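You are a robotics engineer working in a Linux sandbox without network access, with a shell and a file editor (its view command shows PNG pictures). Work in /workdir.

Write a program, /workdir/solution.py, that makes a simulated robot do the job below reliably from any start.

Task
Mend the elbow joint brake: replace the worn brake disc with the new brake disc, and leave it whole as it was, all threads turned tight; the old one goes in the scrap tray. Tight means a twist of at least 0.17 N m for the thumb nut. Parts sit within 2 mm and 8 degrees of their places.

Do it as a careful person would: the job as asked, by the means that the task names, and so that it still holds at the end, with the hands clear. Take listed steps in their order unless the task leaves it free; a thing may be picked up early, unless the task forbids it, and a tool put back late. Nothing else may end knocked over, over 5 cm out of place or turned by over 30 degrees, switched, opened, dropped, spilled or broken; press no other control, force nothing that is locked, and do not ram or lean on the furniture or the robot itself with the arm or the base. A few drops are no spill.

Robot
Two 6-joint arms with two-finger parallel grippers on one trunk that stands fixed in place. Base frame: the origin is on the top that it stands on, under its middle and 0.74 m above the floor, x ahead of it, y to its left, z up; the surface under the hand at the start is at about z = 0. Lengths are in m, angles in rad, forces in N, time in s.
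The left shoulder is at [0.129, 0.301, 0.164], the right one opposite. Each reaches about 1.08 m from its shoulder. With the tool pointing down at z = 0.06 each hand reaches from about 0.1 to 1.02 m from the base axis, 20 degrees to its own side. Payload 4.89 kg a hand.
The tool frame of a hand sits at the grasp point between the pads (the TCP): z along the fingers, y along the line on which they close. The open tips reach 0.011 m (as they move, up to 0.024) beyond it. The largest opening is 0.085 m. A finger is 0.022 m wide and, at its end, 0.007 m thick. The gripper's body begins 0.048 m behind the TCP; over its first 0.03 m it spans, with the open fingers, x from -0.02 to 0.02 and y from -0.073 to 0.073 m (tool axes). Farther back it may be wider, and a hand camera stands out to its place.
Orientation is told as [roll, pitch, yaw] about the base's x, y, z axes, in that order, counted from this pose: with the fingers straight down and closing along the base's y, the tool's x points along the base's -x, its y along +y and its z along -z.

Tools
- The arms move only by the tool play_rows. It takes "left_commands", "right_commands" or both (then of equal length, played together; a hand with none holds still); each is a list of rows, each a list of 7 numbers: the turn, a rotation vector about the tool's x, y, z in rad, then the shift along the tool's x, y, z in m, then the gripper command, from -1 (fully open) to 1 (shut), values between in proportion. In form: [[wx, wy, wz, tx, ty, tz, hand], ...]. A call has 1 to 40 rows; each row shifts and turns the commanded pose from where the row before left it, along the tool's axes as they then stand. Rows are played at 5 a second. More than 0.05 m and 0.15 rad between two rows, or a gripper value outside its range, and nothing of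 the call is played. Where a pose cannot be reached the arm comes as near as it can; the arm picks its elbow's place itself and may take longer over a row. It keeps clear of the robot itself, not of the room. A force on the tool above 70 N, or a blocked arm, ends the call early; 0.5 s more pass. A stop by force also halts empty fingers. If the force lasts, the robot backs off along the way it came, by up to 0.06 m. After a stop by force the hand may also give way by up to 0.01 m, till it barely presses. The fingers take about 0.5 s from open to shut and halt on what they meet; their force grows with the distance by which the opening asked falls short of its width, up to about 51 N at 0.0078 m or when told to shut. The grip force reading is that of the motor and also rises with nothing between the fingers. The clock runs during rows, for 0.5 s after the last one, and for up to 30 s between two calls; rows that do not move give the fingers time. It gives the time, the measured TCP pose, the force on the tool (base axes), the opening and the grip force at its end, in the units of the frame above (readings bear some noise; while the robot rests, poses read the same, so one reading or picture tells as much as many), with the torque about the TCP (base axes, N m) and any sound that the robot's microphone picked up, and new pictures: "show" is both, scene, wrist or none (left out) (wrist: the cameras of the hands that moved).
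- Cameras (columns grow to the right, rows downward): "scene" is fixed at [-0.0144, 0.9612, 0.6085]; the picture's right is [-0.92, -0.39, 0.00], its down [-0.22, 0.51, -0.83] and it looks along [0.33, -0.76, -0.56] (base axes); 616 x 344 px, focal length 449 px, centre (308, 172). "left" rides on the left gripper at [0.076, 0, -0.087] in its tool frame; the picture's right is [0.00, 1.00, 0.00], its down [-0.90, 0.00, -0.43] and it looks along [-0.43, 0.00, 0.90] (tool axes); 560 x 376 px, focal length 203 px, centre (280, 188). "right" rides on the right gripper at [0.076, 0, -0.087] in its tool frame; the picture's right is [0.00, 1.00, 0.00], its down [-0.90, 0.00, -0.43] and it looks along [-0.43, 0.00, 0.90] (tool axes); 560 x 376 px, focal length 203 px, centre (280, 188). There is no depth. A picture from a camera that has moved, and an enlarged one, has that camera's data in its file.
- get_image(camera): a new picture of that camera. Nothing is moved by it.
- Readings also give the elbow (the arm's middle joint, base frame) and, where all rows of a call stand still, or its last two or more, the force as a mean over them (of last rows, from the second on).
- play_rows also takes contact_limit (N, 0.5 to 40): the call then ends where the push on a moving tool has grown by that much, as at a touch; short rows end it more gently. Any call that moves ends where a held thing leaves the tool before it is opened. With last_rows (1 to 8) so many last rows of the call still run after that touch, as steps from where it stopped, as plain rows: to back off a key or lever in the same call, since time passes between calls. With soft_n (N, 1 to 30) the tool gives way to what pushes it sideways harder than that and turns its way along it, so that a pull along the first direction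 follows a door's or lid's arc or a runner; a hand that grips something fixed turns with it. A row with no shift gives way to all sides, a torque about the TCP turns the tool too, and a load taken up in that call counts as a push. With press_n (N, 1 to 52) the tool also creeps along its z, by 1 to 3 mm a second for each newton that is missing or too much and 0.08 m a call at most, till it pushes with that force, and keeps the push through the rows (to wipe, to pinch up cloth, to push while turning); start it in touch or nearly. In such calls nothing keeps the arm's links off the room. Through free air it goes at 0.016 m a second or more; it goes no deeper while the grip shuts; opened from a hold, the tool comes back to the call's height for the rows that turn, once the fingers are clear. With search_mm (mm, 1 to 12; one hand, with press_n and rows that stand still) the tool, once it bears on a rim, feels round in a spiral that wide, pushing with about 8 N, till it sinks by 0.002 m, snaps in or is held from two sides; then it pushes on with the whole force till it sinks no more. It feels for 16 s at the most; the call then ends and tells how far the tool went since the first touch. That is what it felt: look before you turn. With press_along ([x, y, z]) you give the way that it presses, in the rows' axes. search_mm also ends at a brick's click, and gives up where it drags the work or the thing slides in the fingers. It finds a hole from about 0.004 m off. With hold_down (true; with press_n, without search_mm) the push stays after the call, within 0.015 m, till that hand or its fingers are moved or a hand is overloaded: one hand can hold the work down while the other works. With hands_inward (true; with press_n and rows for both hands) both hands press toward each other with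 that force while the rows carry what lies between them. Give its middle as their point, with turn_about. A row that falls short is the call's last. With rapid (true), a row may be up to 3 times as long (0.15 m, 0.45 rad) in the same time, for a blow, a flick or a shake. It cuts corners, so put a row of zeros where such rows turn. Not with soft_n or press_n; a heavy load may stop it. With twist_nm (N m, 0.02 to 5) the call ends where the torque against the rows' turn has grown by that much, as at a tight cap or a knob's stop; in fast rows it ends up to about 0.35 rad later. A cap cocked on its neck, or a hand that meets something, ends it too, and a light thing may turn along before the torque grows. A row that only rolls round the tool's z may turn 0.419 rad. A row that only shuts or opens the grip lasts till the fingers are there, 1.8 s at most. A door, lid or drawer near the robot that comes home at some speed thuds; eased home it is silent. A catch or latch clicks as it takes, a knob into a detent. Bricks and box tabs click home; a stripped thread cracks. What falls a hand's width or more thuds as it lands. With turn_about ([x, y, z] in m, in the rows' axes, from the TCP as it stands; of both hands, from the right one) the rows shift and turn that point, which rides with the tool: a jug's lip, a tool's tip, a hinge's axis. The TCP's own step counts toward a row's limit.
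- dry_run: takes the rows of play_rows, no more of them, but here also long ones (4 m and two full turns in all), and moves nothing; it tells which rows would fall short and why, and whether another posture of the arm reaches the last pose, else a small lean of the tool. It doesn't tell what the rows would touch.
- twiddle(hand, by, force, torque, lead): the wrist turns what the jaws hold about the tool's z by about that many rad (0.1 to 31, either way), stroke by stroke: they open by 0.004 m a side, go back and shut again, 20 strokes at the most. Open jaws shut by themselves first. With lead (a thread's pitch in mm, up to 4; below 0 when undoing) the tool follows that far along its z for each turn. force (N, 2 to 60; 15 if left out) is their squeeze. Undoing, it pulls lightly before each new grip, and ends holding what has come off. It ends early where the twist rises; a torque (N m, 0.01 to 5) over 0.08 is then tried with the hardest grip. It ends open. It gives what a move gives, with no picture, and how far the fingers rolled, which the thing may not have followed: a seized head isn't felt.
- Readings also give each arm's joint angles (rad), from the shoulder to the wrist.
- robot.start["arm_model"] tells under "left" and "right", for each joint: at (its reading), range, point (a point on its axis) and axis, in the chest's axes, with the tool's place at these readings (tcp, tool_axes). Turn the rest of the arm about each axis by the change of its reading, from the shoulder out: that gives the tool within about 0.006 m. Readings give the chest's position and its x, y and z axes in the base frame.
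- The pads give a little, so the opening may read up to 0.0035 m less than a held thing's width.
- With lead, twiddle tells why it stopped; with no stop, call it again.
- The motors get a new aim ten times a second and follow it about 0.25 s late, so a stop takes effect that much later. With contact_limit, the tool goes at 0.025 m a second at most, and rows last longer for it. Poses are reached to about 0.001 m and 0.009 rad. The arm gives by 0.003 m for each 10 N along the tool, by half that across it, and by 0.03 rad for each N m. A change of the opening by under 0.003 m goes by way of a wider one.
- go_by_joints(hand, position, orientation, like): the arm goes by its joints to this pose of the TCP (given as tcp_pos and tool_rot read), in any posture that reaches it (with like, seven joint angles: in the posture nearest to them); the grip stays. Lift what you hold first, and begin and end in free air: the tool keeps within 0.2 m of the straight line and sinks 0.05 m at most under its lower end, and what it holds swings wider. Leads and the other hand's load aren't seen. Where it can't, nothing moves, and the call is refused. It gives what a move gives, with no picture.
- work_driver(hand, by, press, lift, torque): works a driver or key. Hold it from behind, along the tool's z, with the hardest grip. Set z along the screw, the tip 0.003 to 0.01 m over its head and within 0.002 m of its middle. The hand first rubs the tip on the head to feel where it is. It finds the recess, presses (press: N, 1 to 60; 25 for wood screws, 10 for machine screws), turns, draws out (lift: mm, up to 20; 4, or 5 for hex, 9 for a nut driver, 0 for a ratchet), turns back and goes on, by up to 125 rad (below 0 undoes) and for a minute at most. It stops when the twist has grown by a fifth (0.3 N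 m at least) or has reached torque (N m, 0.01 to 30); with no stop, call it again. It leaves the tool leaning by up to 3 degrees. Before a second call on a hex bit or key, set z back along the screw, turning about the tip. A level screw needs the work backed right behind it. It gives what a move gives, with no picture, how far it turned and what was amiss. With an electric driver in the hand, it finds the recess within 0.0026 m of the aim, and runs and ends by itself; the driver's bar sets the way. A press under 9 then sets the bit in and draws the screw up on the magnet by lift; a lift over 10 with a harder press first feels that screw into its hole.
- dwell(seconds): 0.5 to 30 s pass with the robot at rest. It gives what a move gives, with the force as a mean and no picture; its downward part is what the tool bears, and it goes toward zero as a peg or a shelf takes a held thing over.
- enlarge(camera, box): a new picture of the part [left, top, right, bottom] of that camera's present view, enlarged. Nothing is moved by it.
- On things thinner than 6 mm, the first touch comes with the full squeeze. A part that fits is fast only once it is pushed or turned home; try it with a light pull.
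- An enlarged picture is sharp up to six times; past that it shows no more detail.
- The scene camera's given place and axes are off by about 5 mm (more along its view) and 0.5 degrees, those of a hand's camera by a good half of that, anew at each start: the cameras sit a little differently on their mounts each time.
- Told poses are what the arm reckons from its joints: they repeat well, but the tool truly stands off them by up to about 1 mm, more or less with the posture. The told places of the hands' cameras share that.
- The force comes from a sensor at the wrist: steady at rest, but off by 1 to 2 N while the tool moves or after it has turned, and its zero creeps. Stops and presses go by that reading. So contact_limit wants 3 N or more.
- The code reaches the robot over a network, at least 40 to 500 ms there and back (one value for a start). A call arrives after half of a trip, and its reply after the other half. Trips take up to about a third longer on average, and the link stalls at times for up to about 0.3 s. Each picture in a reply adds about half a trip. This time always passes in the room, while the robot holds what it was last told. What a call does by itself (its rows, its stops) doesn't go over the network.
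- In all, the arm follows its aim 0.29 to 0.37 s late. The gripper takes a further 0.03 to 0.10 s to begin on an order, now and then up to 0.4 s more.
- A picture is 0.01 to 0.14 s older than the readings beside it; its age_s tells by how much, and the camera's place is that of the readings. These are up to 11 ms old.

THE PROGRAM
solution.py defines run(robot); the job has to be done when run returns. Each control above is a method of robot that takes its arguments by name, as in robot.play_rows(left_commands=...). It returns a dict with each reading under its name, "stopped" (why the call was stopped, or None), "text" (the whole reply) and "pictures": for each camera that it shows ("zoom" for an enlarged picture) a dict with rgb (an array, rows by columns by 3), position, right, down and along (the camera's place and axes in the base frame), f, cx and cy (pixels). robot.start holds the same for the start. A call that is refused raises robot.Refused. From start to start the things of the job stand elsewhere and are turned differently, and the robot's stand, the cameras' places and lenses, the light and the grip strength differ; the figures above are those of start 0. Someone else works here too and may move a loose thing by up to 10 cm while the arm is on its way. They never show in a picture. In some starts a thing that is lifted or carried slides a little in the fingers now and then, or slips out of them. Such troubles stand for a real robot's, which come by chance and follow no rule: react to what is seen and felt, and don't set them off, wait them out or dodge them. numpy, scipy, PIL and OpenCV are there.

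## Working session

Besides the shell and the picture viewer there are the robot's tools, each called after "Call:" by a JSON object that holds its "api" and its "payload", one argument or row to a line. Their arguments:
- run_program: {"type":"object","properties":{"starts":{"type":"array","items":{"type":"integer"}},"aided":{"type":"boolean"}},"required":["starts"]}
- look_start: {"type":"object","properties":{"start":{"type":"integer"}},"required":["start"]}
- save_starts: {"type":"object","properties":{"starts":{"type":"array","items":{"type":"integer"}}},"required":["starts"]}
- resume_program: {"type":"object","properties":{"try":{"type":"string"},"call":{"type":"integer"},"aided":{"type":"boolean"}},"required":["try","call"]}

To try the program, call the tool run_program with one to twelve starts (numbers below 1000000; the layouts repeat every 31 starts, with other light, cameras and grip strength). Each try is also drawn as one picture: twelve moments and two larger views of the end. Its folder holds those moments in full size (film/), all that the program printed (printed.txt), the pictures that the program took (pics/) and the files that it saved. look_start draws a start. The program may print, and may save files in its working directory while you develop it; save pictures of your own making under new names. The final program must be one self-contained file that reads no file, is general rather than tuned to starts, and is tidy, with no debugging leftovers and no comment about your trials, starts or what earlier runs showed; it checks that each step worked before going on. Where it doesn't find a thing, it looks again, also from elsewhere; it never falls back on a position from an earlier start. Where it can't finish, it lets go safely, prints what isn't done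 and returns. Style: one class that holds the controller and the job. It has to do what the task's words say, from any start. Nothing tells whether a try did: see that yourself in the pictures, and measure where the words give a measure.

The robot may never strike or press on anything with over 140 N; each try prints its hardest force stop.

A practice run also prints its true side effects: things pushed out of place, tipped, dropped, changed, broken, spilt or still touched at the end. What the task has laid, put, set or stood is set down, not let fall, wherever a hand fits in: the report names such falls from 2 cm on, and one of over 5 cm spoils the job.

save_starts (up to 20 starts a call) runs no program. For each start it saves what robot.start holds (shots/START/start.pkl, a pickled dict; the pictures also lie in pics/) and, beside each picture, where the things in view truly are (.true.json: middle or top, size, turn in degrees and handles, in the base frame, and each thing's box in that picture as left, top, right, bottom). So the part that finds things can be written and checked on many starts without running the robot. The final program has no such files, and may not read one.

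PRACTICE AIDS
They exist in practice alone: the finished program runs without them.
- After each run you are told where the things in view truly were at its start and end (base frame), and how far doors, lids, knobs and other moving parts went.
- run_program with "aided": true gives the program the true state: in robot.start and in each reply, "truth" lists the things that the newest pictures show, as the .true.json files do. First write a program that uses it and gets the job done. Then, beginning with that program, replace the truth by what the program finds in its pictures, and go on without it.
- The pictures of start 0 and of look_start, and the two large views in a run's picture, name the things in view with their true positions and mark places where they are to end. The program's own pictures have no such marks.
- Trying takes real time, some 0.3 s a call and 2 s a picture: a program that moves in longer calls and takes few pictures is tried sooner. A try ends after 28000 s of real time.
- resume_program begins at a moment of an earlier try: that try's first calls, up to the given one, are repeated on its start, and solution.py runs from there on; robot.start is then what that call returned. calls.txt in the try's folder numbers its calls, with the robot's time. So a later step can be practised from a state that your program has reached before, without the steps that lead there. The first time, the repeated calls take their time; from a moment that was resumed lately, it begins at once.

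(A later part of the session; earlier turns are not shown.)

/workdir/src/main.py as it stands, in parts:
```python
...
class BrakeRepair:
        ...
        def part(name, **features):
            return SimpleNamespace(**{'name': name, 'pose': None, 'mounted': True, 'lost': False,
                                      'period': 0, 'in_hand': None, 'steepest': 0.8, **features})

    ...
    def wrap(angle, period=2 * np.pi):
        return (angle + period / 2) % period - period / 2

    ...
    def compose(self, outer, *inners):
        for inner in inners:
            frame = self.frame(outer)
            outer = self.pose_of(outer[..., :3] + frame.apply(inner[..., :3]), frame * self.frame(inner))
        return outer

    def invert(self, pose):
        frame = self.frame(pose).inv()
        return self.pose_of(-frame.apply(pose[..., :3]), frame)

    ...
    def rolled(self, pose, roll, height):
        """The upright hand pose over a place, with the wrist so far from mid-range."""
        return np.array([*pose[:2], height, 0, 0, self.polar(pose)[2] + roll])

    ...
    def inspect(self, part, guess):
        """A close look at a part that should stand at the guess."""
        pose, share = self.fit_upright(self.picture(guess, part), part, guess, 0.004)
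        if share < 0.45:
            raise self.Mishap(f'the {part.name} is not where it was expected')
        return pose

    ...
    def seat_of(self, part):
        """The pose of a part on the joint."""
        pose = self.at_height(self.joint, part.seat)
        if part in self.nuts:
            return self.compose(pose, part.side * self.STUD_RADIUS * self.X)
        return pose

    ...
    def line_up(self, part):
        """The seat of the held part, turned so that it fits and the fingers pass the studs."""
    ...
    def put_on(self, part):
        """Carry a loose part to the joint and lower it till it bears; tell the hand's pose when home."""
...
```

```bash
cd /workdir && sed -n 420,800p src/main.py
```

```text
        """The sharpest change of colour within so many pixels across each edge point."""
        (pixels,), (across,) = self.outline(picture, edges, pose[None])
        steps = np.arange(-reach - 1, reach + 1.1, 0.5)
        line = pixels[:, None] + steps[:, None] * across[:, None]
        along = across[:, None, ::-1] * (-1, 1)
        profile = np.mean([self.sample(picture['colour'], line + k * along, cv2.BORDER_REPLICATE)
                           for k in range(-2, 3)], axis=0)
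        change = np.linalg.norm(profile[:, 2:] - profile[:, :-2], axis=-1)
        peak = np.clip(change.argmax(axis=1), 1, change.shape[1] - 2)
        before, top, after = (change[np.arange(len(peak)), peak + k] for k in (-1, 0, 1))
        offset = steps[peak + 1] + np.clip((after - before) / (4 * (2 * top - before - after) + 1e-9),
                                           -0.5, 0.5)
        size = np.array(picture['rgb'].shape[1::-1])
        inside = ((pixels > 3) & (pixels < size - 4)).all(axis=1)
        found = inside & (top >= np.maximum(before, after)) & (top > 0.012)
        return SimpleNamespace(picture=picture, edges=edges, pixels=pixels + offset[:, None] * across,
                               across=across, found=found, close=found & (abs(offset) < 1.3))

    def misfit(self, snaps, pose, error=None):
        """How far the edges at this pose lie from where they were snapped to, in pixels."""
        return np.concatenate([
            ((self.outline(seen.picture, seen.edges, pose[None], error)[0][0] - seen.pixels)
             * seen.across).sum(axis=1)[seen.found] for seen in snaps])

    def sweep(self, sights, guess, freedoms):
        """Try a grid of poses on the sights, each a picture with the edges that it shows.

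        A freedom is the largest change of the pose one way, and the steps to try on each side.
        Gives the best contrast along the edges, its amounts of each way, and the grid's stride.
        """
        ways = np.array([way for way, _ in freedoms])
        grid = np.stack(np.meshgrid(*(np.arange(-steps, steps + 1) / max(steps, 1)
                                      for _, steps in freedoms)), axis=-1).reshape(-1, len(ways))
        contrasts = []
        for picture, edges in sights:
            distance = np.linalg.norm(guess[:3] + (0, 0, edges[..., 2].mean()) - picture['position'])
            stride = round(picture['f'] / distance
                           * max(np.linalg.norm(way[:3]) / steps for way, steps in freedoms if steps))
            if stride not in picture['slopes']:
                smooth = cv2.GaussianBlur(picture['colour'], (0, 0), max(0.4 * stride, 0.6))
                picture['slopes'][stride] = np.gradient(smooth, axis=(1, 0))
            pixels, across = self.outline(picture, edges, guess + grid @ ways)
            change = sum(self.sample(slope, pixels) * across[..., k, None]
                         for k, slope in enumerate(picture['slopes'][stride]))
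            contrasts.append(np.sqrt(np.linalg.norm(change, axis=-1)))
        contrast = np.hstack(contrasts).mean(axis=1)
        return contrast.max(), grid[contrast.argmax()], stride

    def fit(self, sights, guess, freedoms):
        """The pose at which the edges match the sights best, and the share of them that do."""
        ways = np.array([way for way, _ in freedoms])
        _, amounts, stride = self.sweep(sights, guess, freedoms)
        for reach in (max(stride, 3), max(stride / 2, 3), 3, 2):
            snaps = [self.snap(*sight, guess + amounts @ ways, reach) for sight in sights]
            amounts = least_squares(lambda trial: np.r_[self.misfit(snaps, guess + trial @ ways), trial],
                                    amounts, loss='cauchy', f_scale=reach / 4).x
        pose = guess + amounts @ ways
        return pose, np.concatenate([self.snap(*sight, pose, 4).close for sight in sights]).mean()

    def fit_upright(self, picture, part, guess, span=0.005):
        """Fit a part that stands at a known height within the span of the guess."""
        freedoms = [(span * self.X, 6), (span * self.Y, 6)]
        if part.period:
            freedoms.append((part.period / 2 * self.YAW, round(part.period / 0.14)))
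        return self.fit([(picture, part.edges)], guess, freedoms)

    def rims_in_sight(self, picture, part, pose):
        """The round edges of a part at this pose that its own body does not hide."""
        eye = self.frame(pose).inv().apply(picture['position'] - pose[:3])
        rays = eye - part.rims[0]
        rays *= part.radius / np.linalg.norm(rays, axis=1, keepdims=True)
        x, y, z = np.moveaxis(part.rims[0] + np.geomspace(0.05, 2, 14)[:, None, None] * rays, -1, 0)
        hidden = np.any([(np.hypot(x, y) < radius - 0.0002) & (z > bottom) & (z < top)
                         for radius, bottom, top in part.body], axis=(0, 1))
        return part.rims[:, ~hidden]

    def fit_any_way(self, pictures, part, place):
        """Fit a part that may lie tilted or tipped over near a place, from several sides."""
        middle = place + part.height / 2 * self.Z
        span = 0.002 + 0.25 * part.radius
        shifts = [(span * self.X, 3), (span * self.Y, 3), (1.33 * span * self.Z, 4)]
        attitudes = []
        for tilt in np.arange(0, part.steepest + 0.01, np.pi / 12):
            for heading in np.linspace(0, 2 * np.pi, max(round(24 * np.sin(tilt)), 1), endpoint=False):
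                attitude = self.compose(tilt * (np.cos(heading) * self.LEAN_X + np.sin(heading) * self.LEAN_Y),
                                        -part.height / 2 * self.Z)
                sights = [(picture, self.placed(self.rims_in_sight(picture, part, middle + attitude),
                                                attitude[None])[:, 0]) for picture in pictures]
                attitudes.append((self.sweep(sights, middle, shifts)[0], attitude, sights))
        fits = []
        for _, attitude, sights in sorted(attitudes, key=lambda entry: -entry[0])[:12]:
            pose, share = self.fit(sights, middle, [*shifts, (0.2 * self.LEAN_X, 0), (0.2 * self.LEAN_Y, 0)])
            fits.append((self.compose(pose, attitude), share))
        pose, share = max(fits, key=lambda fit: fit[1])
        if part.period:
            spin = [(0.001 * self.Z, 1), (part.period / 2 * self.YAW, round(part.period / 0.07))]
            pose = self.fit([(picture, part.edges) for picture in pictures], pose, spin)[0]
        return pose, share

    def candidates(self, part, pictures, middle, span, floors):
        """Places near the middle where the part's colour rings show, each with how well they do."""
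        step = 0.002
        axis = np.arange(-span, span, step)
        x, y = np.meshgrid(middle[0] + axis, middle[1] + axis)
        scores = np.ones((len(floors), len(pictures), *x.shape), np.float32)
        for tone, inner, outer, height in part.rings:
            offsets = step * np.arange(-round(outer / step), round(outer / step) + 1)
            radii = np.hypot(*np.meshgrid(offsets, offsets))
            ring = np.float32((radii >= inner) & (radii <= outer))
            for level, view in np.ndindex(scores.shape[:2]):
                picture = pictures[view]
                pixels = self.project(picture, np.dstack([x, y, np.full_like(x, floors[level] + height)]))
                scores[level, view] *= cv2.filter2D(self.sample(picture['tones'][tone], pixels), -1,
                                                    ring / ring.sum(), borderType=cv2.BORDER_CONSTANT)
        scores = np.array([cv2.GaussianBlur(score, (0, 0), 0.05 * part.radius / step)
                           for score in scores.mean(axis=1)])
        places = []
        while len(places) < 4 and scores.max() > 0.12:
            level, *cell = np.unravel_index(scores.argmax(), scores.shape)
            place = np.array([x[tuple(cell)], y[tuple(cell)], floors[level], 0, 0, 0])
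            places.append((place, scores.max()))
            scores[:, np.hypot(x - place[0], y - place[1]) < 1.5 * part.radius] = 0
        return places

    def calibrate(self, part, pictures, guess):
        """Find a fixed part's pose and the camera's error together, from several sides."""
        poses = [self.fit_upright(picture, part, guess, 0.008)[0] for picture in pictures]
        free = self.X + self.Y + self.YAW * bool(part.period)
        yaws = poses[0][5] + self.wrap(np.array(poses)[:, 5] - poses[0][5], part.period or 1)
        pose = np.median(poses, axis=0) * (1 - self.YAW) + np.median(yaws) * self.YAW
        poses = [own * (1 - self.YAW) + pose * self.YAW for own in poses]
        error_before = self.camera_error
        for reach, softness in ((7, 3), (4, 1.5), (4, 1), (4, 0.7)):
            snaps = [self.snap(picture, part.edges, own, reach) for picture, own in zip(pictures, poses)]
            result = least_squares(
                lambda trial: np.r_[self.misfit(snaps, pose + trial[6:] * free, trial[:6]), trial[6:],
                                    np.tile(trial[:6] / np.repeat((0.003, 0.008), 3), 9)],
                np.r_[self.camera_error, np.zeros(6)], loss='cauchy', f_scale=softness, x_scale=0.001).x
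            self.camera_error, pose = result[:6], pose + result[6:] * free
            poses = [pose] * len(pictures)
        if np.mean([seen.close for seen in snaps]) < 0.35:
            self.camera_error = error_before
            raise self.Mishap(f'the pictures of the {part.name} do not agree')
        return pose

    # ---------------------------------------------------------------- the bench

    def look_from(self, viewpoints, *close_up):
        """Pictures from those of the viewpoints that the arm can reach."""
        pictures, self.arm.opening = [], self.WIDE_OPEN
        for viewpoint in viewpoints:
            if self.can_reach(viewpoint):
                self.travel(viewpoint)
                pictures.append(self.picture(*close_up))
        return pictures

    def views_of(self, pose):
        """Viewpoints from which the camera looks down on a place from three sides."""
        height = max(0.17, self.safe_height())
        distance, bearing, _ = self.polar(pose)
        distance = np.clip(distance, self.REACH[0] + 0.03, self.REACH[1] - 0.5 * (height - 0.14))
        return [self.around_base(distance, bearing, height) + roll * self.YAW for roll in (0, 2.1, -2.1)]

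    def survey(self):
        """Find the joint, the new disc and the tray, and map what stands on the bench."""
        self.use('right')
        pictures, wanted = [], (self.cover, self.new_disc, self.tray)
        for viewpoints in (self.VIEWPOINTS, self.MORE_VIEWPOINTS):
            pictures += self.look_from(viewpoints)
            for part in wanted:
                part.pose = self.pick_out(part, pictures)
            if all(part.pose is not None for part in wanted):
                return self.draw_map(pictures)
        raise self.Mishap('not found: ' + ', '.join(part.name for part in wanted if part.pose is None))

    def pick_out(self, part, pictures):
        """The candidate whose edges match best over all the pictures."""
        best, best_share = None, 0.4
        for place, _ in self.candidates(part, pictures, self.VIEWPOINTS.mean(axis=0), 0.55,
                                        [part.seat if part.mounted else 0]):
            fits = sorted((self.fit_upright(picture, part, place, 0.008) for picture in pictures),
                          key=lambda fit: -fit[1])
            share = np.mean([share for _, share in fits[:3]])
            if share > best_share:
                best, best_share = fits[0][0], share
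        return best

    def draw_map(self, pictures):
        """For each layer, the distance from every cell to the nearest thing that high.

        Space is empty wherever a picture shows the mat through it.
        """
        cells = np.dstack(np.meshgrid(*self.BENCH, indexing='ij'))
        seen = np.ones(cells.shape[:2], bool)
        for part in (self.new_disc, self.tray):
            seen &= self.apart(cells, part.pose) > part.radius + 0.015
        bases = np.min([self.apart(cells, arm.base) for arm in self.arms.values()], axis=0) < 0.09
        from_joint = self.apart(cells, self.cover.pose)
        mats = [cv2.erode(np.uint8(picture['tones']['mat']), np.ones((3, 3))) for picture in pictures]
        layers = []
        for height in np.arange(0, 0.2, self.LAYER):
            points = np.dstack([cells, np.full(seen.shape, height)])
            for picture, mat in zip(pictures, mats):
                seen &= self.sample(mat, self.project(picture, points)) < 0.9
            if height > 0:
                seen &= from_joint > 0.1
            joint = (from_joint < self.brake.radius) & (height < self.BRAKE_HEIGHT)
            solid = cv2.morphologyEx(np.uint8(seen | bases | joint), cv2.MORPH_OPEN, np.ones((3, 3)))
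            layers.append(self.CELL * cv2.distanceTransform(1 - solid, cv2.DIST_L2, 5))
        self.map = np.array(layers)

    def gap(self, points, part):
        """Level distance from the points to whatever but this part reaches up to them."""
        layer = np.clip(points[..., 2] / self.LAYER, 0, len(self.map) - 1).astype(int)
        cells = [np.clip(np.round((points[..., k] - axis[0]) / self.CELL), 0, len(axis) - 1).astype(int)
                 for k, axis in enumerate(self.BENCH)]
        gap = self.map[layer, cells[0], cells[1]]
        for other in (*self.parts, self.tray):
            if other is not part and not other.mounted:
                beside = self.apart(points, other.pose) - other.radius
                gap = np.where(points[..., 2] < other.height + 0.008, np.minimum(gap, beside), gap)
        return gap

    def room(self, poses, part):
        """The least gap round the fingers, knuckles, camera and wrist at each hand pose."""
        finger = part.opening / 2 + 0.004
        discs = np.array([(0, finger, -0.02, 0.012), (0, -finger, -0.02, 0.012),
                          (0, 0.053, 0.03, 0.022), (0, -0.053, 0.03, 0.022),
                          (-0.076, 0, 0.06, 0.035), (0, 0, 0.1, 0.055), (0, 0, 0.22, 0.07)])
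        points = self.placed(discs[:, :3], poses)
        points[..., 2] -= np.outer(np.sin(self.tilt(poses)), discs[:, 3])
        return (self.gap(points, part) - discs[:, 3]).min(axis=1)

    def choose(self, poses, part, cost=0.0):
        """The hand pose with enough room and the least cost that the arm can reach, if any."""
        roll = abs(self.roll(poses))
        cost = cost + 0.01 * roll + 5 * np.maximum(0.025 - self.room(poses, part), 0)
        for failed in self.mishap_poses:
            alike = abs(self.wrap(poses[:, 5] - failed[5])) < 0.4
            cost = cost + (self.apart(poses, failed) < 0.05) * (0.1 + 0.2 * alike)
        order = [k for k in np.argsort(cost) if roll[k] < self.ROLL_RANGE]
        return next((poses[k] for k in order[:24] if self.can_reach(poses[k])), None)

    def is_other(self, place, part):
        """Whether another part is known to stand at this place."""
        return any(self.apart(place, other.pose) < 0.01 and abs(place[2] - other.pose[2]) < 0.02
                   for other in self.parts if other is not part and part is not self.tray)

    def find(self, part):
        """Look for a loose part: first standing near its last place, then lying anywhere."""
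        self.use('right')
        if part.lost or not self.find_standing(part, self.views_of(part.pose), 0.2):
            if part is self.tray:
                found = self.find_standing(part, [*self.VIEWPOINTS, *self.MORE_VIEWPOINTS], 0.5)
            else:
                found = self.find_lying(part)
            if not found:
                raise self.Mishap(f'the {part.name} is not to be seen')
        part.lost = False

    def find_standing(self, part, viewpoints, span):
        for viewpoint in viewpoints:
            pictures = self.look_from([viewpoint])
            places = self.candidates(part, pictures, part.pose, span, [part.pose[2]]) if pictures else []
            for place, _ in places[:3]:
                if not self.is_other(place, part):
                    pose, share = self.fit_upright(self.picture(place, part), part,
                                                   place + part.pose[5] * self.YAW)
                    if share > 0.5:
                        part.pose = pose
                        return True
        return False

    def find_lying(self, part):
        tried = []
        for viewpoints in (self.views_of(part.pose), self.VIEWPOINTS, self.MORE_VIEWPOINTS):
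            pictures = self.look_from(viewpoints)
            if not pictures:
                continue
            places = (self.candidates(part, pictures, part.pose, 0.5, [0])
                      + self.candidates(part, pictures, self.joint, 0.09, np.arange(0.02, 0.1, 0.01)))
            for place, _ in sorted(places, key=lambda entry: -entry[1])[:4]:
                if self.is_other(place, part) or any(self.apart(place, old) < 0.006 for old in tried):
                    continue
                tried.append(place)
                close_ups = self.look_from(self.views_of(place), place, part, 0.025)
                if len(close_ups) < 2:
                    continue
                floors = np.arange(max(place[2] - 0.03, -0.004), place[2] + 0.03, 0.003)
                for closer, _ in self.candidates(part, close_ups, place, part.radius + 0.04, floors)[:1]:
                    pose, share = self.fit_any_way(close_ups, part, closer)
                    if share > 0.45 and not self.is_other(pose, part):
                        on_mat = self.tilt(pose) < 0.08 and pose[2] < 0.002
                        part.pose = pose * (self.X + self.Y + self.YAW) if on_mat else pose
                        return True
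        return False

    def inspect(self, part, guess):
        """A close look at a part that should stand at the guess."""
        pose, share = self.fit_upright(self.picture(guess, part), part, guess, 0.004)
        if share < 0.45:
            raise self.Mishap(f'the {part.name} is not where it was expected')
        return pose

    # ---------------------------------------------------------------- handling

    def seat_of(self, part):
        """The pose of a part on the joint."""
        pose = self.at_height(self.joint, part.seat)
        if part in self.nuts:
            return self.compose(pose, part.side * self.STUD_RADIUS * self.X)
        return pose

    def stands_free(self, part):
        return not part.mounted and self.tilt(part.pose) == 0

    def grips(self, part):
        """Hand poses from which the fingers close across the part, and a cost for each."""
        if self.tilt(part.pose) < 0.7:
            if part is self.magnet or (part.mounted and part is self.worn_disc):
                yaws = np.add.outer((0, np.pi), (0, -0.5, 0.5)).ravel()
                cost = 0.06 * abs(self.wrap(yaws, np.pi))
            else:
                yaws, cost = np.arange(12) * np.pi / 6, 0.0
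            poses = self.compose(part.pose, part.grip * self.Z + np.outer(yaws, self.YAW))
        else:
            x, y, z = self.frame(part.pose).apply((0, 0, 1))
            turns = np.arange(12) * np.pi / 6 if z < -0.98 else np.array([0, np.pi])
            cost = 0.0 if z < -0.98 else 0.1 * turns
            held_at = self.compose(part.pose, (part.height - 0.005) * self.Z) * (1, 1, 1, 0, 0, 0)
            poses = self.compose(held_at + np.outer(np.arctan2(-y, -x) + turns, self.YAW),
                                 self.LEAN_RANGE[0] * self.LEAN_Y, (self.FINGER_TIP - 0.006) * self.Z)
        corners = np.array([(x * self.FINGER_EDGE, y * (part.opening / 2 + 0.007), -self.FINGER_TIP)
                            for x in (-1, 1) for y in (-1, 1)])
        too_low = self.heights(part, part.pose)[0] + 0.0015 - self.placed(corners, poses)[..., 2].min(axis=1)
        too_low = np.maximum(too_low, 0)
        return poses + np.outer(too_low, self.Z), cost + 20 * too_low

    def grasp(self, part, hands):
        """Close the first of the hands that can get at the part on it."""
        for hand in hands:
            self.use(hand)
            self.arm.opening = part.opening
            poses, cost = self.grips(part)
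            goal = self.choose(poses, part, cost)
            if goal is not None:
                break
        else:
            raise self.Mishap(f'no hand can get at the {part.name}')
        self.travel(self.compose(goal, 0.035 * self.Z))
        if self.hand == 'right' and self.stands_free(part):
            before, part.pose = part.pose, self.inspect(part, part.pose)
            goal = goal + (part.pose - before) * (self.X + self.Y)
        self.go_down(goal, part)
        self.close_on(part)

    def go_down(self, goal, part):
        """Bring the open fingers down round a part."""
        self.settle(self.compose(goal, 0.03 * self.Z))
        if self.feel_way(goal, 6):
            if self.tool()[2] > goal[2] + 0.003:
                raise self.Mishap(f'the fingers met something on the way to the {part.name}')
            self.rise(0.001)

    def close_on(self, part):
        self.set_fingers(0.0)
        if abs(self.reading('grip_width') - part.width) > 0.003:
            raise self.Mishap(f'the fingers did not close on the {part.name}')
        self.held = part
        part.in_hand = self.compose(self.invert(self.tool()), part.pose) * (1 - self.Y)

    def lift(self):
        """Draw the held part slowly off what it rests on."""
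        part = self.held
        on_joint = self.apart(part.pose, self.joint) < self.brake.radius
        height = self.safe_height() if on_joint else self.arm.aim[2] + 0.012
        part.mounted = False
        if self.feel_way(self.at_height(self.arm.aim, height), 30):
            self.held = None
            self.set_fingers(part.opening)
            part.mounted, part.pose = True, self.seat_of(part)
```

```bash
cd /workdir && sed -n 800,1200p src/main.py; cat tools/dbg.py
```

```text
            part.mounted, part.pose = True, self.seat_of(part)
            raise self.Mishap(f'the {part.name} does not come off')

    def release(self):
        part, self.held = self.held, None
        part.pose = self.compose(self.tool(), part.in_hand)
        self.set_fingers(part.opening)
        self.rise(0.035)

    def set_down(self, goal, floor=0.0):
        """Set the held part down gently; the goal is the hand's pose when it touches."""
        part = self.held
        self.travel(goal + 0.012 * self.Z)
        if self.feel_way(goal - 0.012 * self.Z, 4) and self.tool()[2] > goal[2] + 0.0065:
            raise self.Mishap(f'something lies under the {part.name}')
        self.release()
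        part.lost = self.tilt(part.pose) > 0.5
        if not part.lost:
            part.pose = self.at_height(part.pose * (self.X + self.Y + self.YAW), floor)

    def park(self):
        """Set the held part on clear mat near the joint, as upright as the hand can lean it."""
        part = self.held
        x, _, z = self.frame(part.in_hand).apply((0, 0, 1))
        lean = np.clip(-self.wrap(np.arctan2(x, z) + 0.8) + 0.8, *self.LEAN_RANGE) * self.LEAN_Y
        attitude = self.compose(lean, part.in_hand)
        hand = lean - np.r_[attitude[:2], self.heights(part, attitude)[0], 0, 0, 0]
        rolls = np.arange(-3, 4) * np.pi / 4 if abs(lean[4]) < 0.2 else (-np.pi / 2, np.pi / 2)
        x, y, roll = (grid.ravel() for grid in np.meshgrid(*[np.arange(-0.26, 0.27, 0.02)] * 2, rolls))
        places = self.joint * (self.X + self.Y) + np.outer(x, self.X) + np.outer(y, self.Y)
        places[:, 5] = self.polar(places)[2] + roll
        gap = self.gap(places, part) - part.radius
        usable = (gap > 0.005) & self.in_reach(places, 'right', 0.04) & self.in_reach(places, 'left', 0.02)
        cost = self.apart(places, self.joint) + 3 * np.maximum(0.045 - gap, 0)
        goal = self.choose(self.compose(places[usable], hand), part, cost[usable]) if usable.any() else None
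        if goal is None:
            raise self.Mishap(f'there is no free place for the {part.name}')
        self.set_down(goal)

    def make_ready(self, part, hand):
        """See to it that a loose part stands upright on the bench, where this hand can take it."""
        for _ in range(5):
            self.find(part)
            if self.stands_free(part) and self.in_reach(part.pose, hand):
                return
            self.grasp(part, ('right', 'left'))
            self.lift()
            self.park()
        raise self.Mishap(f'the {part.name} does not stay upright')

    def see_in_hand(self):
        """How the held part sits in the fingers, as the camera tells it."""
        part, tool = self.held, self.tool()
        guess = self.compose(tool, part.in_hand)
        cos, sin = np.cos(tool[5]), np.sin(tool[5])
        freedoms = [(0.006 * (cos * self.X + sin * self.Y), 8), (0.007 * self.Z, 7),
                    (0.12 * (cos * self.LEAN_Y - sin * self.LEAN_X), 2),
                    (0.001 * (cos * self.Y - sin * self.X), 0)]
        if part.period:
            freedoms.append((0.1 * self.YAW, 1))
        x, y, _ = self.placed(part.edges[0], part.in_hand[None])[0].T
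        in_sight = (abs(y) < part.width / 2 - 0.001) | (x < -0.015)
        pose, share = self.fit([(self.picture(guess, part), part.edges[:, in_sight])], guess, freedoms)
        if share < 0.4:
            self.park()
            raise self.Mishap(f'the {part.name} sits badly in the fingers')
        return self.compose(self.invert(tool), pose)

    def bias_in_hand(self):
        """The camera's misjudgement of distance and lean, while the held part is still on the bench."""
        seen, known = self.see_in_hand(), self.held.in_hand
        ray = known[:3] + (0, 0, self.held.height) - self.arm.camera['position']
        return np.r_[ray * (seen[2] - known[2]) / ray[2], (seen - known)[3:5], 0]

    # ---------------------------------------------------------------- threads

    def regrip(self, nut, roll, lift):
        """Grip the nut anew with the wrist at this roll, the nut so far above its seat."""
        nut.pose = self.seat_of(nut) + lift * self.Z
        if abs(roll - self.roll(self.arm.aim)) > 0.1:
            self.twist(roll - self.roll(self.arm.aim))
        self.settle(self.rolled(nut.pose, roll, nut.pose[2] + nut.grip))
        self.close_on(nut)

    def ease_grip(self, nut):
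        self.held = None
        self.set_fingers(nut.width + 0.009)

    def come_to(self, nut, roll):
        """Bring the open fingers round a nut that is on its thread."""
        self.use('right')
        goal = self.rolled(nut.pose, roll, nut.pose[2] + nut.grip)
        self.arm.opening = nut.opening
        self.travel(goal + 0.035 * self.Z)
        self.go_down(goal, nut)

    def on_thread(self):
        """Pull lightly on the held nut and feel whether the thread keeps it down."""
        before = self.tool()[2]
        self.rise(0.004, 0.002)
        if self.tool()[2] - before > 0.0025:
            return False
        self.rise(-0.004)
        return True

    def unscrew(self, nut):
        """Turn the nut off its stud, and end holding it."""
        lead = self.THREAD_PITCH * self.ROLL_RANGE / np.pi
        self.come_to(nut, -self.ROLL_RANGE)
        for count in range(12):
            self.regrip(nut, -self.ROLL_RANGE, min(count * lead, self.THREAD_LENGTH))
            self.twist(2 * self.ROLL_RANGE, lead)
            if not self.on_thread():
                return
            self.ease_grip(nut)
        raise self.Mishap(f'the {nut.name} does not come off its thread')

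    def start_thread(self, nut):
        """Turn the held nut about its own axis on the stud's tip till the thread has it."""
        step = self.compose(nut.in_hand, -0.14 * self.YAW, self.invert(nut.in_hand))
        self.play([step] * 38, press_n=4)
        if not self.on_thread():
            raise self.Mishap(f'the {nut.name} has not taken the thread')

    def turn_on(self, nut, angle, lift):
        """One stroke clockwise with the hardest grip; tell the twist that it ended with."""
        self.regrip(nut, angle / 2, lift)
        self.twist(-angle, -self.THREAD_PITCH * angle / (2 * np.pi))
        loaded = self.reading('torque')[2]
        self.ease_grip(nut)
        return loaded - self.reading('torque')[2]

    def screw_down(self, nut):
        """Turn the nut on till the pads slip on it, and measure that twist a few times."""
        lead = self.THREAD_PITCH * self.ROLL_RANGE / np.pi
        for count in range(1, 13):
            lift = max(self.THREAD_LENGTH - count * lead, 0)
            if self.turn_on(nut, 2 * self.ROLL_RANGE, lift) > 0.7 * self.TIGHT:
                if np.mean([self.turn_on(nut, 0.8, lift) for _ in range(3)]) > self.TIGHT:
                    return
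        raise self.Mishap(f'the {nut.name} does not get tight')

    # ---------------------------------------------------------------- the job

    def measure_joint(self, part, views):
        """Look at the joint from several sides; this also trues the camera."""
        self.use('right')
        guess = self.joint if part is self.brake else part.pose
        pictures = self.look_from([self.rolled(guess, *view) for view in views], guess, part)
        if len(pictures) < 2:
            raise self.Mishap('the joint is out of reach')
        self.joint = self.at_height(self.calibrate(part, pictures, guess), 0)
        for other in self.parts:
            if other.mounted:
                other.pose = self.seat_of(other)

    def remove(self, part):
        """Take a part off the joint and stand it on the bench."""
        if part.mounted and not self.held:
            if part in self.nuts:
                self.unscrew(part)
            else:
                self.grasp(part, ('right',))
        if self.held:
            self.lift()
            self.park()
        if part.lost:
            self.make_ready(part, 'right')

    def over_tray(self, leans):
        """A hand pose that puts the worn disc on the tray's floor, leaning outward if it must."""
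        disc, heading = self.worn_disc, self.polar(self.tray.pose)[2]
        outward = np.sin(heading) * self.LEAN_X - np.cos(heading) * self.LEAN_Y
        for lean in leans:
            floor = self.at_height(self.tray.pose * (1 - self.YAW), self.tray.floor + disc.radius * abs(lean))
            places = floor + lean * outward + np.outer(heading + np.arange(-1, 2) * np.pi / 2, self.YAW)
            goal = self.choose(self.compose(places, disc.grip * self.Z), disc)
            if goal is not None:
                return goal
        return None

    def scrap(self):
        """Put the worn disc in the tray, with whichever hand reaches it, and see it lie there."""
        disc, leans = self.worn_disc, {'right': (0, 0.1, 0.2), 'left': (0, -0.15, -0.3)}
        for _ in range(4):
            if self.held:
                self.park()
            dropped = disc.lost
            if not disc.mounted:
                self.find(disc)
            self.find(self.tray)
            if self.apart(disc.pose, self.tray.pose) < 0.035 and not dropped:
                return
            hand = 'left' if self.over_tray(leans['right']) is None else 'right'
            if not disc.mounted:
                self.make_ready(disc, hand)
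            self.grasp(disc, (hand,))
            self.lift()
            goal = self.over_tray(leans[hand])
            if goal is None:
                raise self.Mishap('the scrap tray is out of reach')
            self.set_down(goal, self.tray.floor)
        raise self.Mishap('the worn disc does not come to lie in the scrap tray')

    def measure_shaft(self):
        self.use('right')
        self.arm.opening = self.WIDE_OPEN
        self.travel(self.rolled(self.joint, 0, 0.125))
        self.shaft.pose = self.inspect(self.shaft, self.joint)

    def line_up(self, part):
        """The seat of the held part, turned so that it fits and the fingers pass the studs."""
        seat = self.seat_of(part)
        if not part.period:
            roll = self.ROLL_RANGE - 0.1 if part in self.nuts else 0
            return self.rolled(seat, roll + part.in_hand[5], part.seat)
        if part is self.new_disc:
            seat[5] = self.shaft.pose[5]
        seats = seat + np.outer(np.arange(round(2 * np.pi / part.period)) * part.period, self.YAW)
        hands = self.compose(seats, self.invert(part.in_hand))
        return seats[np.argmin(abs(self.wrap(hands[:, 5] - self.joint[5], np.pi)) + 0.1 * abs(self.roll(hands)))]

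    def put_on(self, part):
        """Carry a loose part to the joint and lower it till it bears; tell the hand's pose when home."""
        if self.held:
            self.park()
        self.make_ready(part, 'right')
        self.grasp(part, ('right',))
        bias = self.bias_in_hand()
        self.lift()
        seat = self.line_up(part)
        self.travel(self.at_height(self.compose(seat, self.invert(part.in_hand)), self.safe_height()))
        part.in_hand = self.see_in_hand() - bias
        home = self.compose(seat, self.invert(part.in_hand))
        self.settle(home + (self.BRAKE_HEIGHT + 0.005 - part.seat) * self.Z)
        self.feel_way(home - 0.004 * self.Z, 4 if part in self.nuts else 10)
        return home

    def mount(self, part):
        """Fit the disc, the magnet or the cover, and see that it sits on its seat."""
        home = self.put_on(part)
        if self.tool()[2] < home[2] + 0.008:
            self.feel_way(home - 0.008 * self.Z, 25 if part is self.cover else 10)
        if self.tool()[2] > home[2] + 0.002:
            self.lift()
            raise self.Mishap(f'the {part.name} does not go on')
        self.release()
        part.lost = True
        self.check_seat(part)
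        part.mounted, part.lost, part.pose = True, False, self.seat_of(part)

    def fasten(self, nut):
        """Screw a nut on and tighten it."""
        if nut.mounted:
            self.come_to(nut, self.ROLL_RANGE)
        else:
            home = self.put_on(nut)
            if self.tool()[2] > home[2] + self.THREAD_LENGTH + 0.0025:
                raise self.Mishap(f'the {nut.name} does not go on its stud')
            self.start_thread(nut)
            nut.mounted, nut.pose = True, self.seat_of(nut)
            self.ease_grip(nut)
        self.screw_down(nut)
        self.set_fingers(nut.opening)
        self.rise(0.035)
        self.check_seat(nut)

    def check_seat(self, part):
        seat = self.seat_of(part)
        if self.apart(self.inspect(part, seat), seat) > 0.0015:
            raise self.Mishap(f'the {part.name} is off its seat')

    def attempt(self, step, *arguments):
        """Do a step, going over it again after a mishap."""
        for tries_left in reversed(range(4)):
            try:
                return step(*arguments)
            except self.Mishap as mishap:
                print(f'{step.__name__}: {mishap}')
                if not tries_left:
                    raise
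                self.mishap_poses.append(self.tool())
                if not self.held:
                    self.set_fingers(self.reading('grip_width') + 0.012)

    def steps(self):
        yield 'look over the bench', self.survey
        yield 'find the cover', self.measure_joint, self.cover, ((-2.1, 0.19), (0, 0.19), (2.1, 0.19))
        yield 'take off the cover', self.remove, self.cover
        yield 'find the brake', self.measure_joint, self.brake, (
            (0, 0.22), (-2.6, 0.17), (-2.6, 0.135), (-0.9, 0.135), (0.9, 0.135), (2.6, 0.135))
        for part in (*self.nuts, self.magnet):
            yield f'take off the {part.name}', self.remove, part
        yield 'put the worn disc in the scrap tray', self.scrap
        yield 'find the shaft', self.measure_shaft
        for part in (self.new_disc, self.magnet):
            yield f'fit the {part.name}', self.mount, part
        for nut in self.nuts:
            yield f'screw on the {nut.name}', self.fasten, nut
        yield 'fit the cover', self.mount, self.cover

    def let_go(self):
        """Leave nothing in the hand, and take it clear of the work."""
        if self.held:
            try:
                self.park()
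            except self.Mishap:
                if self.held:
                    self.feel_way(self.at_height(self.arm.aim, 0.01), 4)
                    self.release()
        self.withdraw()

    def run(self):
        steps = list(self.steps())
        try:
            while steps:
                self.attempt(*steps[0][1:])
                steps.pop(0)
        except (self.Mishap, self.robot.Refused) as trouble:
            print(f'Stopped: {trouble}. Not done: ' + '; '.join(step[0] for step in steps))
        try:
            self.attempt(self.let_go)
        except (self.Mishap, self.robot.Refused) as trouble:
            print(f'Not done: take the hands clear ({trouble})')


def run(robot):
    BrakeRepair(robot).run()


import pickle, traceback, time, os, re
class Dbg(BrakeRepair):
    LOG=None
    def log(s,*a):
        if Dbg.LOG is None: Dbg.LOG=open('log.txt','w')
        print(*a,file=Dbg.LOG); Dbg.LOG.flush()
    n=0
    def who(s,k=2):
        return '/'.join([f.name for f in traceback.extract_stack()[:-2] if f.name not in('run','attempt','<module>','play','wrapped','fit_upright','fit','look_from','feel_way','call','picture')][-k:])
    def call(s,control,**a):
        r=super().call(control,**a); s.n+=1
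        if control in('play_rows','twiddle'):
            h=s.hand; rows=np.array(a.get(h+'_commands',[[0]*7])); o=' '.join(f'{k[:5]}={v}' for k,v in a.items() if 'commands' not in k)
            ex=[re.sub(r'\(\w+ hand\): |; the commanded pose.*|the force on the tool changed by as much as was asked','',l)[:150] for l in r['text'].split('\n') if not l.startswith(('left_','right_','chest','time_s','right joints allow','left joints allow'))]
            t=s.tool(); f=lambda v,d:','.join(f'{x:.{d}f}' for x in v)
            s.log(f" {s.n} t{r['time_s']:.0f} {h[0]} {s.who()} n{len(rows)} {o} p={f(t[:3]*1000,1)} r={f(t[3:],3)} F={f(r[h+'_force'],0)} Tz={r[h+'_torque'][2]} w={r[h+'_grip_width']*1000:.1f}",*ex)
        return r
    def can_reach(s,g):
        s.n+=1; r=super().can_reach(g)
        if not r: s.log('   unreachable',np.round(g,3).tolist())
        return r
    def picture(s,pose=None,part=None,*a):
        p=super().picture(pose,part,*a); p['part']=part; p['n']=s.n; s.pics.append({**{k:v for k,v in p.items() if k not in('tones','colour','slopes','part')},'name':part and part.name,'pose':pose,'err':s.camera_error.copy(),'mat':s.mat_colour,'tool':s.tool(),'truth':s.readings.get('truth'),'who':s.who(1),'held':s.held and s.held.name,'in_hand':s.held and s.held.in_hand})
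        return p
    def true(s,part,pose):
        key={'cover':'cover','magnet':'magnet','worn disc':'worn','new disc':'new brake','scrap tray':'scrap tray'}.get(part.name,'nut' if 'nut' in part.name else 'zzz')
        T=[t for t in s.readings.get('truth') or [] if key in t['name'] and 'centre' in t]
        return min(T,key=lambda t:np.hypot(*(np.array(t['centre'][:2])-pose[:2]))) if T else None
    def truth(s,part,pose):
        t=s.true(part,pose)
        return f"TRUE {t['centre']} y{t.get('yaw')} t{t.get('tilt')} {t.get('foot_top_z')}" if t else ''
    def overlay(s,picture,edges,pose,text,name):
        im=picture['rgb'].copy()
        for u in s.outline(picture,edges,pose[None])[0][0]:
            if abs(u).max()<3000: cv2.circle(im,tuple(int(x) for x in np.round(u*16)),16,(255,0,255),-1,cv2.LINE_AA,4)
        cv2.putText(im,text,(4,18),0,.6,(255,0,0),2)
        cv2.imwrite(f"fit_{picture['n']:04d}_{name}.jpg",im[...,::-1])
    def fit(s,sights,guess,freedoms):
        pose,share=super().fit(sights,guess,freedoms)
        picture,edges=sights[0]; part=picture.get('part')
        if part is not None and len(sights)==1:
            who=s.who(1)
            s.log(f"   FIT {picture['n']} {who} {part.name} {np.round(pose[:3]*1000,1).tolist()} {np.round(np.degrees(pose[3:]),1).tolist()} d={np.round((pose-guess)[:3]*1000,1).tolist()} share {share:.2f}",s.truth(part,pose))
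            s.overlay(picture,edges,pose,f"{picture['n']} {who} {part.name} {share:.2f}",who)
        return pose,share
    def fit_any_way(s,pictures,part,place):
        t=time.process_time(); pose,share=super().fit_any_way(pictures,part,place); mid=s.compose(pose,part.height/2*s.Z)
        s.log(f"   ANY {pictures[0]['n']} {part.name} from {np.round(place[:3]*1000).tolist()} mid {np.round(mid[:3]*1000,1).tolist()} tilt {np.degrees(s.tilt(pose)):.0f} share {share:.2f} {time.process_time()-t:.1f}s",s.truth(part,mid))
        for p in pictures: s.overlay(p,s.rims_in_sight(p,part,pose),pose,f"{p['n']} any {part.name} {share:.2f}",'any')
        return pose,share
    def calibrate(s,part,pictures,guess):
        p=super().calibrate(part,pictures,guess); s.log('   CAL',part.name,np.round(p*1000,2).tolist(),np.round(s.camera_error*1000,2).tolist()); return p
    def see_in_hand(s):
        was=s.held.in_hand.copy(); seen=super().see_in_hand()
        s.log('   INHAND',s.held.name,'was',np.round(was[:3]*1000,2).tolist(),np.round(np.degrees(was[3:]),1).tolist(),'seen',np.round(seen[:3]*1000,2).tolist(),np.round(np.degrees(seen[3:]),1).tolist()); return seen
    def turn_on(s,nut,angle,lift):
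        r=super().turn_on(nut,angle,lift); s.log(f'   TWIST {r:.2f}',s.truth(nut,nut.pose)); return r
    def attempt(s,step,*a):
        s.log('STEP',step.__name__,[getattr(x,'name','') for x in a],'call',s.n)
        s.save(s.n)
        def wrapped(*a):
            s.save(s.n)
            try: return step(*a)
            except s.Mishap as e: s.log('MISHAP call',s.n,e); raise
        wrapped.__name__=step.__name__
        r=super().attempt(wrapped,*a); s.done+=1; return r
    done=0
    def save(s,n):
        st={k:v for k,v in s.__dict__.items() if k not in('robot','readings','pics','states')}
        s.states[n]=pickle.dumps(st)
    def steps(s): return list(super().steps())[s.done:]
def start(robot,resume=None):
    if resume:
        run_,n=resume; st=pickle.loads(pickle.load(open(f'/workdir/runs/{run_}/states.pkl','rb'))[n])
        d=Dbg.__new__(Dbg); d.robot=robot; d.readings=dict(robot.start); d.describe_parts()
        new={k:v for k,v in d.__dict__.items() if isinstance(v,SimpleNamespace)}; newnuts=d.nuts
        d.__dict__.update(st)
        for old,fresh in [(st[k],v) for k,v in new.items()]+list(zip(st['nuts'],newnuts)):
            old.__dict__.update({k:v for k,v in fresh.__dict__.items() if k not in('pose','mounted','lost','in_hand') or k not in old.__dict__})
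    else: d=Dbg(robot)
    d.pics=[]; d.states={}
    return d
def finish(d):
    d.save(d.n); pickle.dump(d.pics,open('pics.pkl','wb')); pickle.dump(d.states,open('states.pkl','wb'))
RESUME=None
def run(robot):
    d=start(robot,RESUME)
    try: d.run()
    finally: finish(d)
```

```bash
cd /workdir && cat src/main.py tools/dbg.py > solution.py && python -c "import solution"
```

```text
(no output)
```

Call:
{"api": "run_program", "payload": {
  "starts": [0],
  "aided": true
}}

```text
start 0: the program ran to its end; ended at 781 s after 458 calls; force stops 0; side effects: none; picture: runs/020_start0/film.png
truly, at the start (base frame, m): new brake disc middle [0.227, 0.371, 0.008], turned 138.0 degrees; joint cover middle [0.273, 0.275, 0.083], turned -90.0 degrees; scrap top [0.292, 0.519, 0.004], turned -69.0 degrees; leaflet middle [0.499, 0.394, 0.133], turned -97.0 degrees; legend plate middle [0.308, -0.01, 0.018], turned -90.0 degrees; red contact block middle [0.213, -0.02, 0.022], turned -90.0 degrees; cable gland middle [0.306, -0.102, 0.01], turned -75.0 degrees; green contact block middle [0.213, -0.065, 0.022], turned -90.0 degrees; red contact block middle [0.213, -0.11, 0.022], turned -90.0 degrees; scrap tray middle [0.292, 0.519, 0.011], turned -69.0 degrees; leaflet middle [0.572, -0.265, 0.133], turned -90.0 degrees
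truly, at the end (base frame, m): new brake disc middle [0.273, 0.275, 0.058], turned -90.0 degrees; joint cover middle [0.273, 0.275, 0.083], turned -85.0 degrees; worn brake disc middle [0.293, 0.518, 0.012], turned 55.0 degrees; scrap top [0.292, 0.519, 0.004], turned -69.0 degrees; legend plate middle [0.308, -0.01, 0.018], turned -90.0 degrees; cable gland middle [0.306, -0.102, 0.01], turned -75.0 degrees; leaflet middle [0.572, -0.265, 0.133], turned -90.0 degrees; green contact block middle [0.213, -0.065, 0.022], turned -90.0 degrees; red contact block middle [0.213, -0.11, 0.022], turned -90.0 degrees; red contact block middle [0.213, -0.02, 0.022], turned -90.0 degrees
```

```bash
cd /workdir && cat runs/020_start0/printed.txt; ls runs/020_start0 | head -30; grep -E "STEP|MISHAP|CAL|INHAND|TWIST|ANY|unreach" runs/020_start0/log.txt | cut -c1-220
```

```text
calls.txt
film
film.png
fit_0020_calibrate.jpg
fit_0023_calibrate.jpg
fit_0026_calibrate.jpg
fit_0041_calibrate.jpg
fit_0044_calibrate.jpg
fit_0047_calibrate.jpg
fit_0050_calibrate.jpg
fit_0053_calibrate.jpg
fit_0056_calibrate.jpg
fit_0189_find_standing.jpg
fit_0221_find_standing.jpg
fit_0222_find_standing.jpg
fit_0223_find_standing.jpg
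fit_0227_find_standing.jpg
fit_0228_find_standing.jpg
fit_0232_find_standing.jpg
fit_0235_inspect.jpg
fit_0239_find_standing.jpg
fit_0243_inspect.jpg
fit_0249_see_in_hand.jpg
fit_0252_see_in_hand.jpg
fit_0260_inspect.jpg
fit_0264_find_standing.jpg
fit_0268_inspect.jpg
fit_0273_see_in_hand.jpg
fit_0276_see_in_hand.jpg
fit_0282_inspect.jpg
STEP survey [] call 0
STEP measure_joint ['cover', ''] call 17
   CAL cover [273.34, 274.94, 44.0, 0.0, 0.0, 0.0] [-0.5, -1.81, -0.45, 1.06, -1.65, -0.47]
STEP remove ['cover'] call 26
STEP measure_joint ['brake', ''] call 38
   CAL brake [273.36, 274.93, 0.0, 0.0, 0.0, 1565.78] [-0.04, -1.02, -0.1, 4.55, -3.29, -1.23]
STEP remove ['first thumb nut'] call 56
STEP remove ['second thumb nut'] call 115
STEP remove ['magnet'] call 172
STEP scrap [] call 185
   unreachable [0.293, 0.518, 0.038, 0.0, 0.0, 1.189]
   unreachable [0.293, 0.518, 0.038, 0.0, 0.0, -0.381]
   unreachable [0.293, 0.518, 0.038, 0.0, 0.0, 2.76]
   unreachable [0.291, 0.514, 0.041, 0.093, -0.037, 1.189]
   unreachable [0.291, 0.514, 0.041, 0.093, -0.037, -0.381]
   unreachable [0.291, 0.514, 0.041, 0.093, -0.037, 2.76]
   unreachable [0.29, 0.511, 0.043, 0.186, -0.074, 1.189]
   unreachable [0.29, 0.511, 0.043, 0.186, -0.074, -0.381]
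   unreachable [0.29, 0.511, 0.043, 0.186, -0.074, 2.76]
STEP measure_shaft [] call 232
STEP mount ['new disc'] call 235
   INHAND new disc was [0.05, 0.0, -34.5] [-0.1, 0.0, 90.2] seen [0.01, 0.59, -34.93] [-0.1, 0.1, 90.3]
   INHAND new disc was [0.05, 0.0, -34.5] [-0.1, 0.0, 90.2] seen [0.23, -0.13, -35.33] [-0.1, -0.4, 90.1]
STEP mount ['magnet'] call 260
   INHAND magnet was [-0.45, -0.0, -27.2] [-0.2, 0.3, 0.2] seen [-0.07, -0.27, -27.33] [-0.2, 0.0, 0.2]
   INHAND magnet was [-0.45, -0.0, -27.2] [-0.2, 0.3, 0.2] seen [0.14, -0.32, -27.23] [-0.2, -0.2, 0.2]
STEP fasten ['first thumb nut'] call 282
   INHAND first thumb nut was [-0.38, 0.0, -25.9] [-0.1, 0.3, 120.3] seen [-0.62, -0.3, -25.4] [-0.1, 0.8, 120.3]
   INHAND first thumb nut was [-0.38, 0.0, -25.9] [-0.1, 0.3, 120.3] seen [-0.54, 0.22, -25.66] [-0.1, 0.2, 120.3]
   TWIST 0.01 TRUE [0.273, 0.311, 0.094] y79.0 t0 [0.087, 0.102]
   TWIST 0.00 TRUE [0.273, 0.311, 0.093] y106.0 t0 [0.086, 0.101]
   TWIST 0.03 TRUE [0.273, 0.311, 0.092] y134.0 t0 [0.085, 0.1]
   TWIST 0.01 TRUE [0.273, 0.311, 0.091] y162.0 t0 [0.084, 0.099]
   TWIST 0.03 TRUE [0.273, 0.311, 0.09] y-171.0 t0 [0.083, 0.098]
   TWIST 0.31 TRUE [0.273, 0.311, 0.09] y-51.0 t0 [0.082, 0.097]
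   TWIST 0.23 TRUE [0.273, 0.311, 0.09] y-51.0 t0 [0.082, 0.097]
   TWIST 0.24 TRUE [0.273, 0.311, 0.09] y-52.0 t0 [0.082, 0.097]
   TWIST 0.23 TRUE [0.273, 0.311, 0.09] y-52.0 t0 [0.082, 0.097]
STEP fasten ['second thumb nut'] call 359
   INHAND second thumb nut was [0.54, -0.0, -26.7] [-0.0, -0.2, 179.9] seen [0.25, -0.43, -26.63] [-0.0, 0.1, 179.9]
   INHAND second thumb nut was [0.54, -0.0, -26.7] [-0.0, -0.2, 179.9] seen [-0.46, 0.03, -27.33] [-0.0, 0.0, 179.9]
   TWIST 0.04 TRUE [0.273, 0.239, 0.094] y136.0 t0 [0.087, 0.102]
   TWIST 0.02 TRUE [0.273, 0.239, 0.093] y164.0 t0 [0.086, 0.101]
   TWIST 0.03 TRUE [0.273, 0.239, 0.092] y-169.0 t0 [0.085, 0.1]
   TWIST 0.02 TRUE [0.273, 0.239, 0.091] y-141.0 t0 [0.084, 0.099]
   TWIST 0.00 TRUE [0.273, 0.239, 0.09] y-113.0 t0 [0.083, 0.098]
   TWIST 0.25 TRUE [0.273, 0.239, 0.09] y23.0 t0 [0.082, 0.097]
   TWIST 0.19 TRUE [0.273, 0.239, 0.09] y23.0 t0 [0.082, 0.097]
   TWIST 0.21 TRUE [0.273, 0.239, 0.09] y22.0 t0 [0.082, 0.097]
   TWIST 0.20 TRUE [0.273, 0.239, 0.09] y22.0 t0 [0.082, 0.097]
STEP mount ['cover'] call 435
   INHAND cover was [-0.83, -0.0, -85.9] [-0.1, 0.3, -59.9] seen [-0.49, -0.71, -86.47] [-0.1, 0.3, -59.9]
   INHAND cover was [-0.83, -0.0, -85.9] [-0.1, 0.3, -59.9] seen [-0.32, -0.21, -86.4] [-0.1, 0.3, -59.9]
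STEP let_go [] call 457
```

View /workdir/runs/020_start0/film.png

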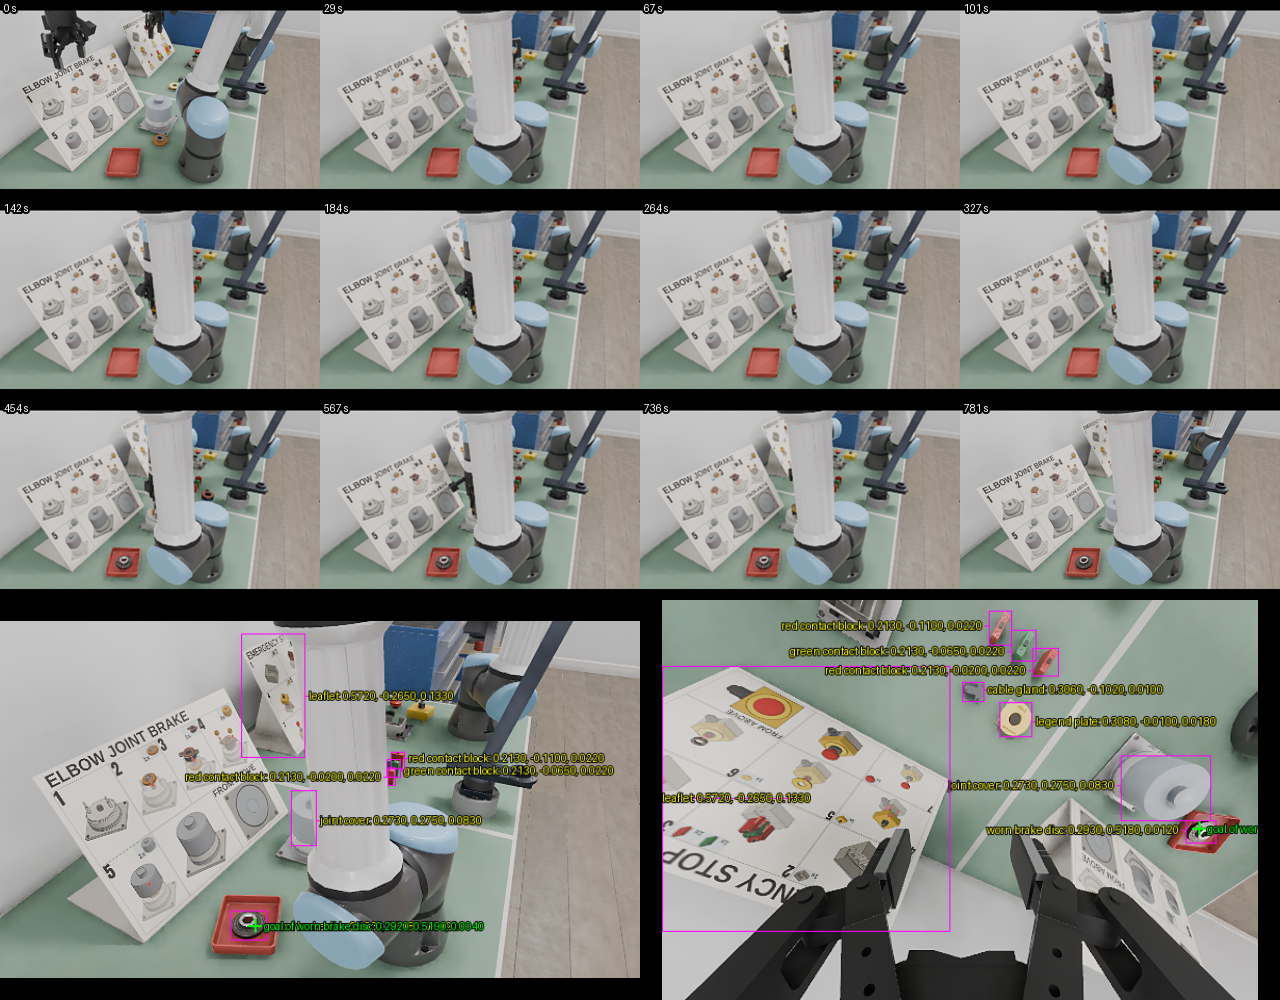

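```bash
cd /workdir && python - <<'EOF'
s=open('src/main.py').read()
old=s[s.index("    def line_up(self, part):"):s.index("    def put_on(self, part):")]
new='''    def line_up(self, part):
        """The seat of the held part, turned as it was, or so that the fingers pass the studs."""
        seat = self.seat_of(part)
        if part in self.nuts:
            return self.rolled(seat, self.ROLL_RANGE - 0.1 + part.in_hand[5], part.seat)
        turns = np.arange(0, 2 * np.pi - 0.01, part.period or np.pi / 6)
        seats = seat + np.outer(part.seat_yaw - seat[5] + turns, self.YAW)
        hands = self.compose(seats, self.invert(part.in_hand))
        off = self.wrap(hands[:, 5] - seat[5], np.pi) if part is self.new_disc else self.wrap(turns)
        roll = abs(self.roll(hands))
        return seats[np.argmin(abs(off) + 0.1 * roll + 10 * (roll > self.ROLL_RANGE))]

'''
s=s.replace(old,new)
s=s.replace("""            if other.mounted:
                other.pose = self.seat_of(other)
""","""            if other.mounted:
                other.pose, other.seat_yaw = self.seat_of(other), self.joint[5]
""")
s=s.replace("        self.shaft.pose = self.inspect(self.shaft, self.joint)\n","        self.new_disc.seat_yaw = self.inspect(self.shaft, self.joint)[5]\n")
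open('src/main.py','w').write(s)
EOF
cat src/main.py tools/dbg.py > solution.py && python -c "import solution"
```

```text
(no output)
```

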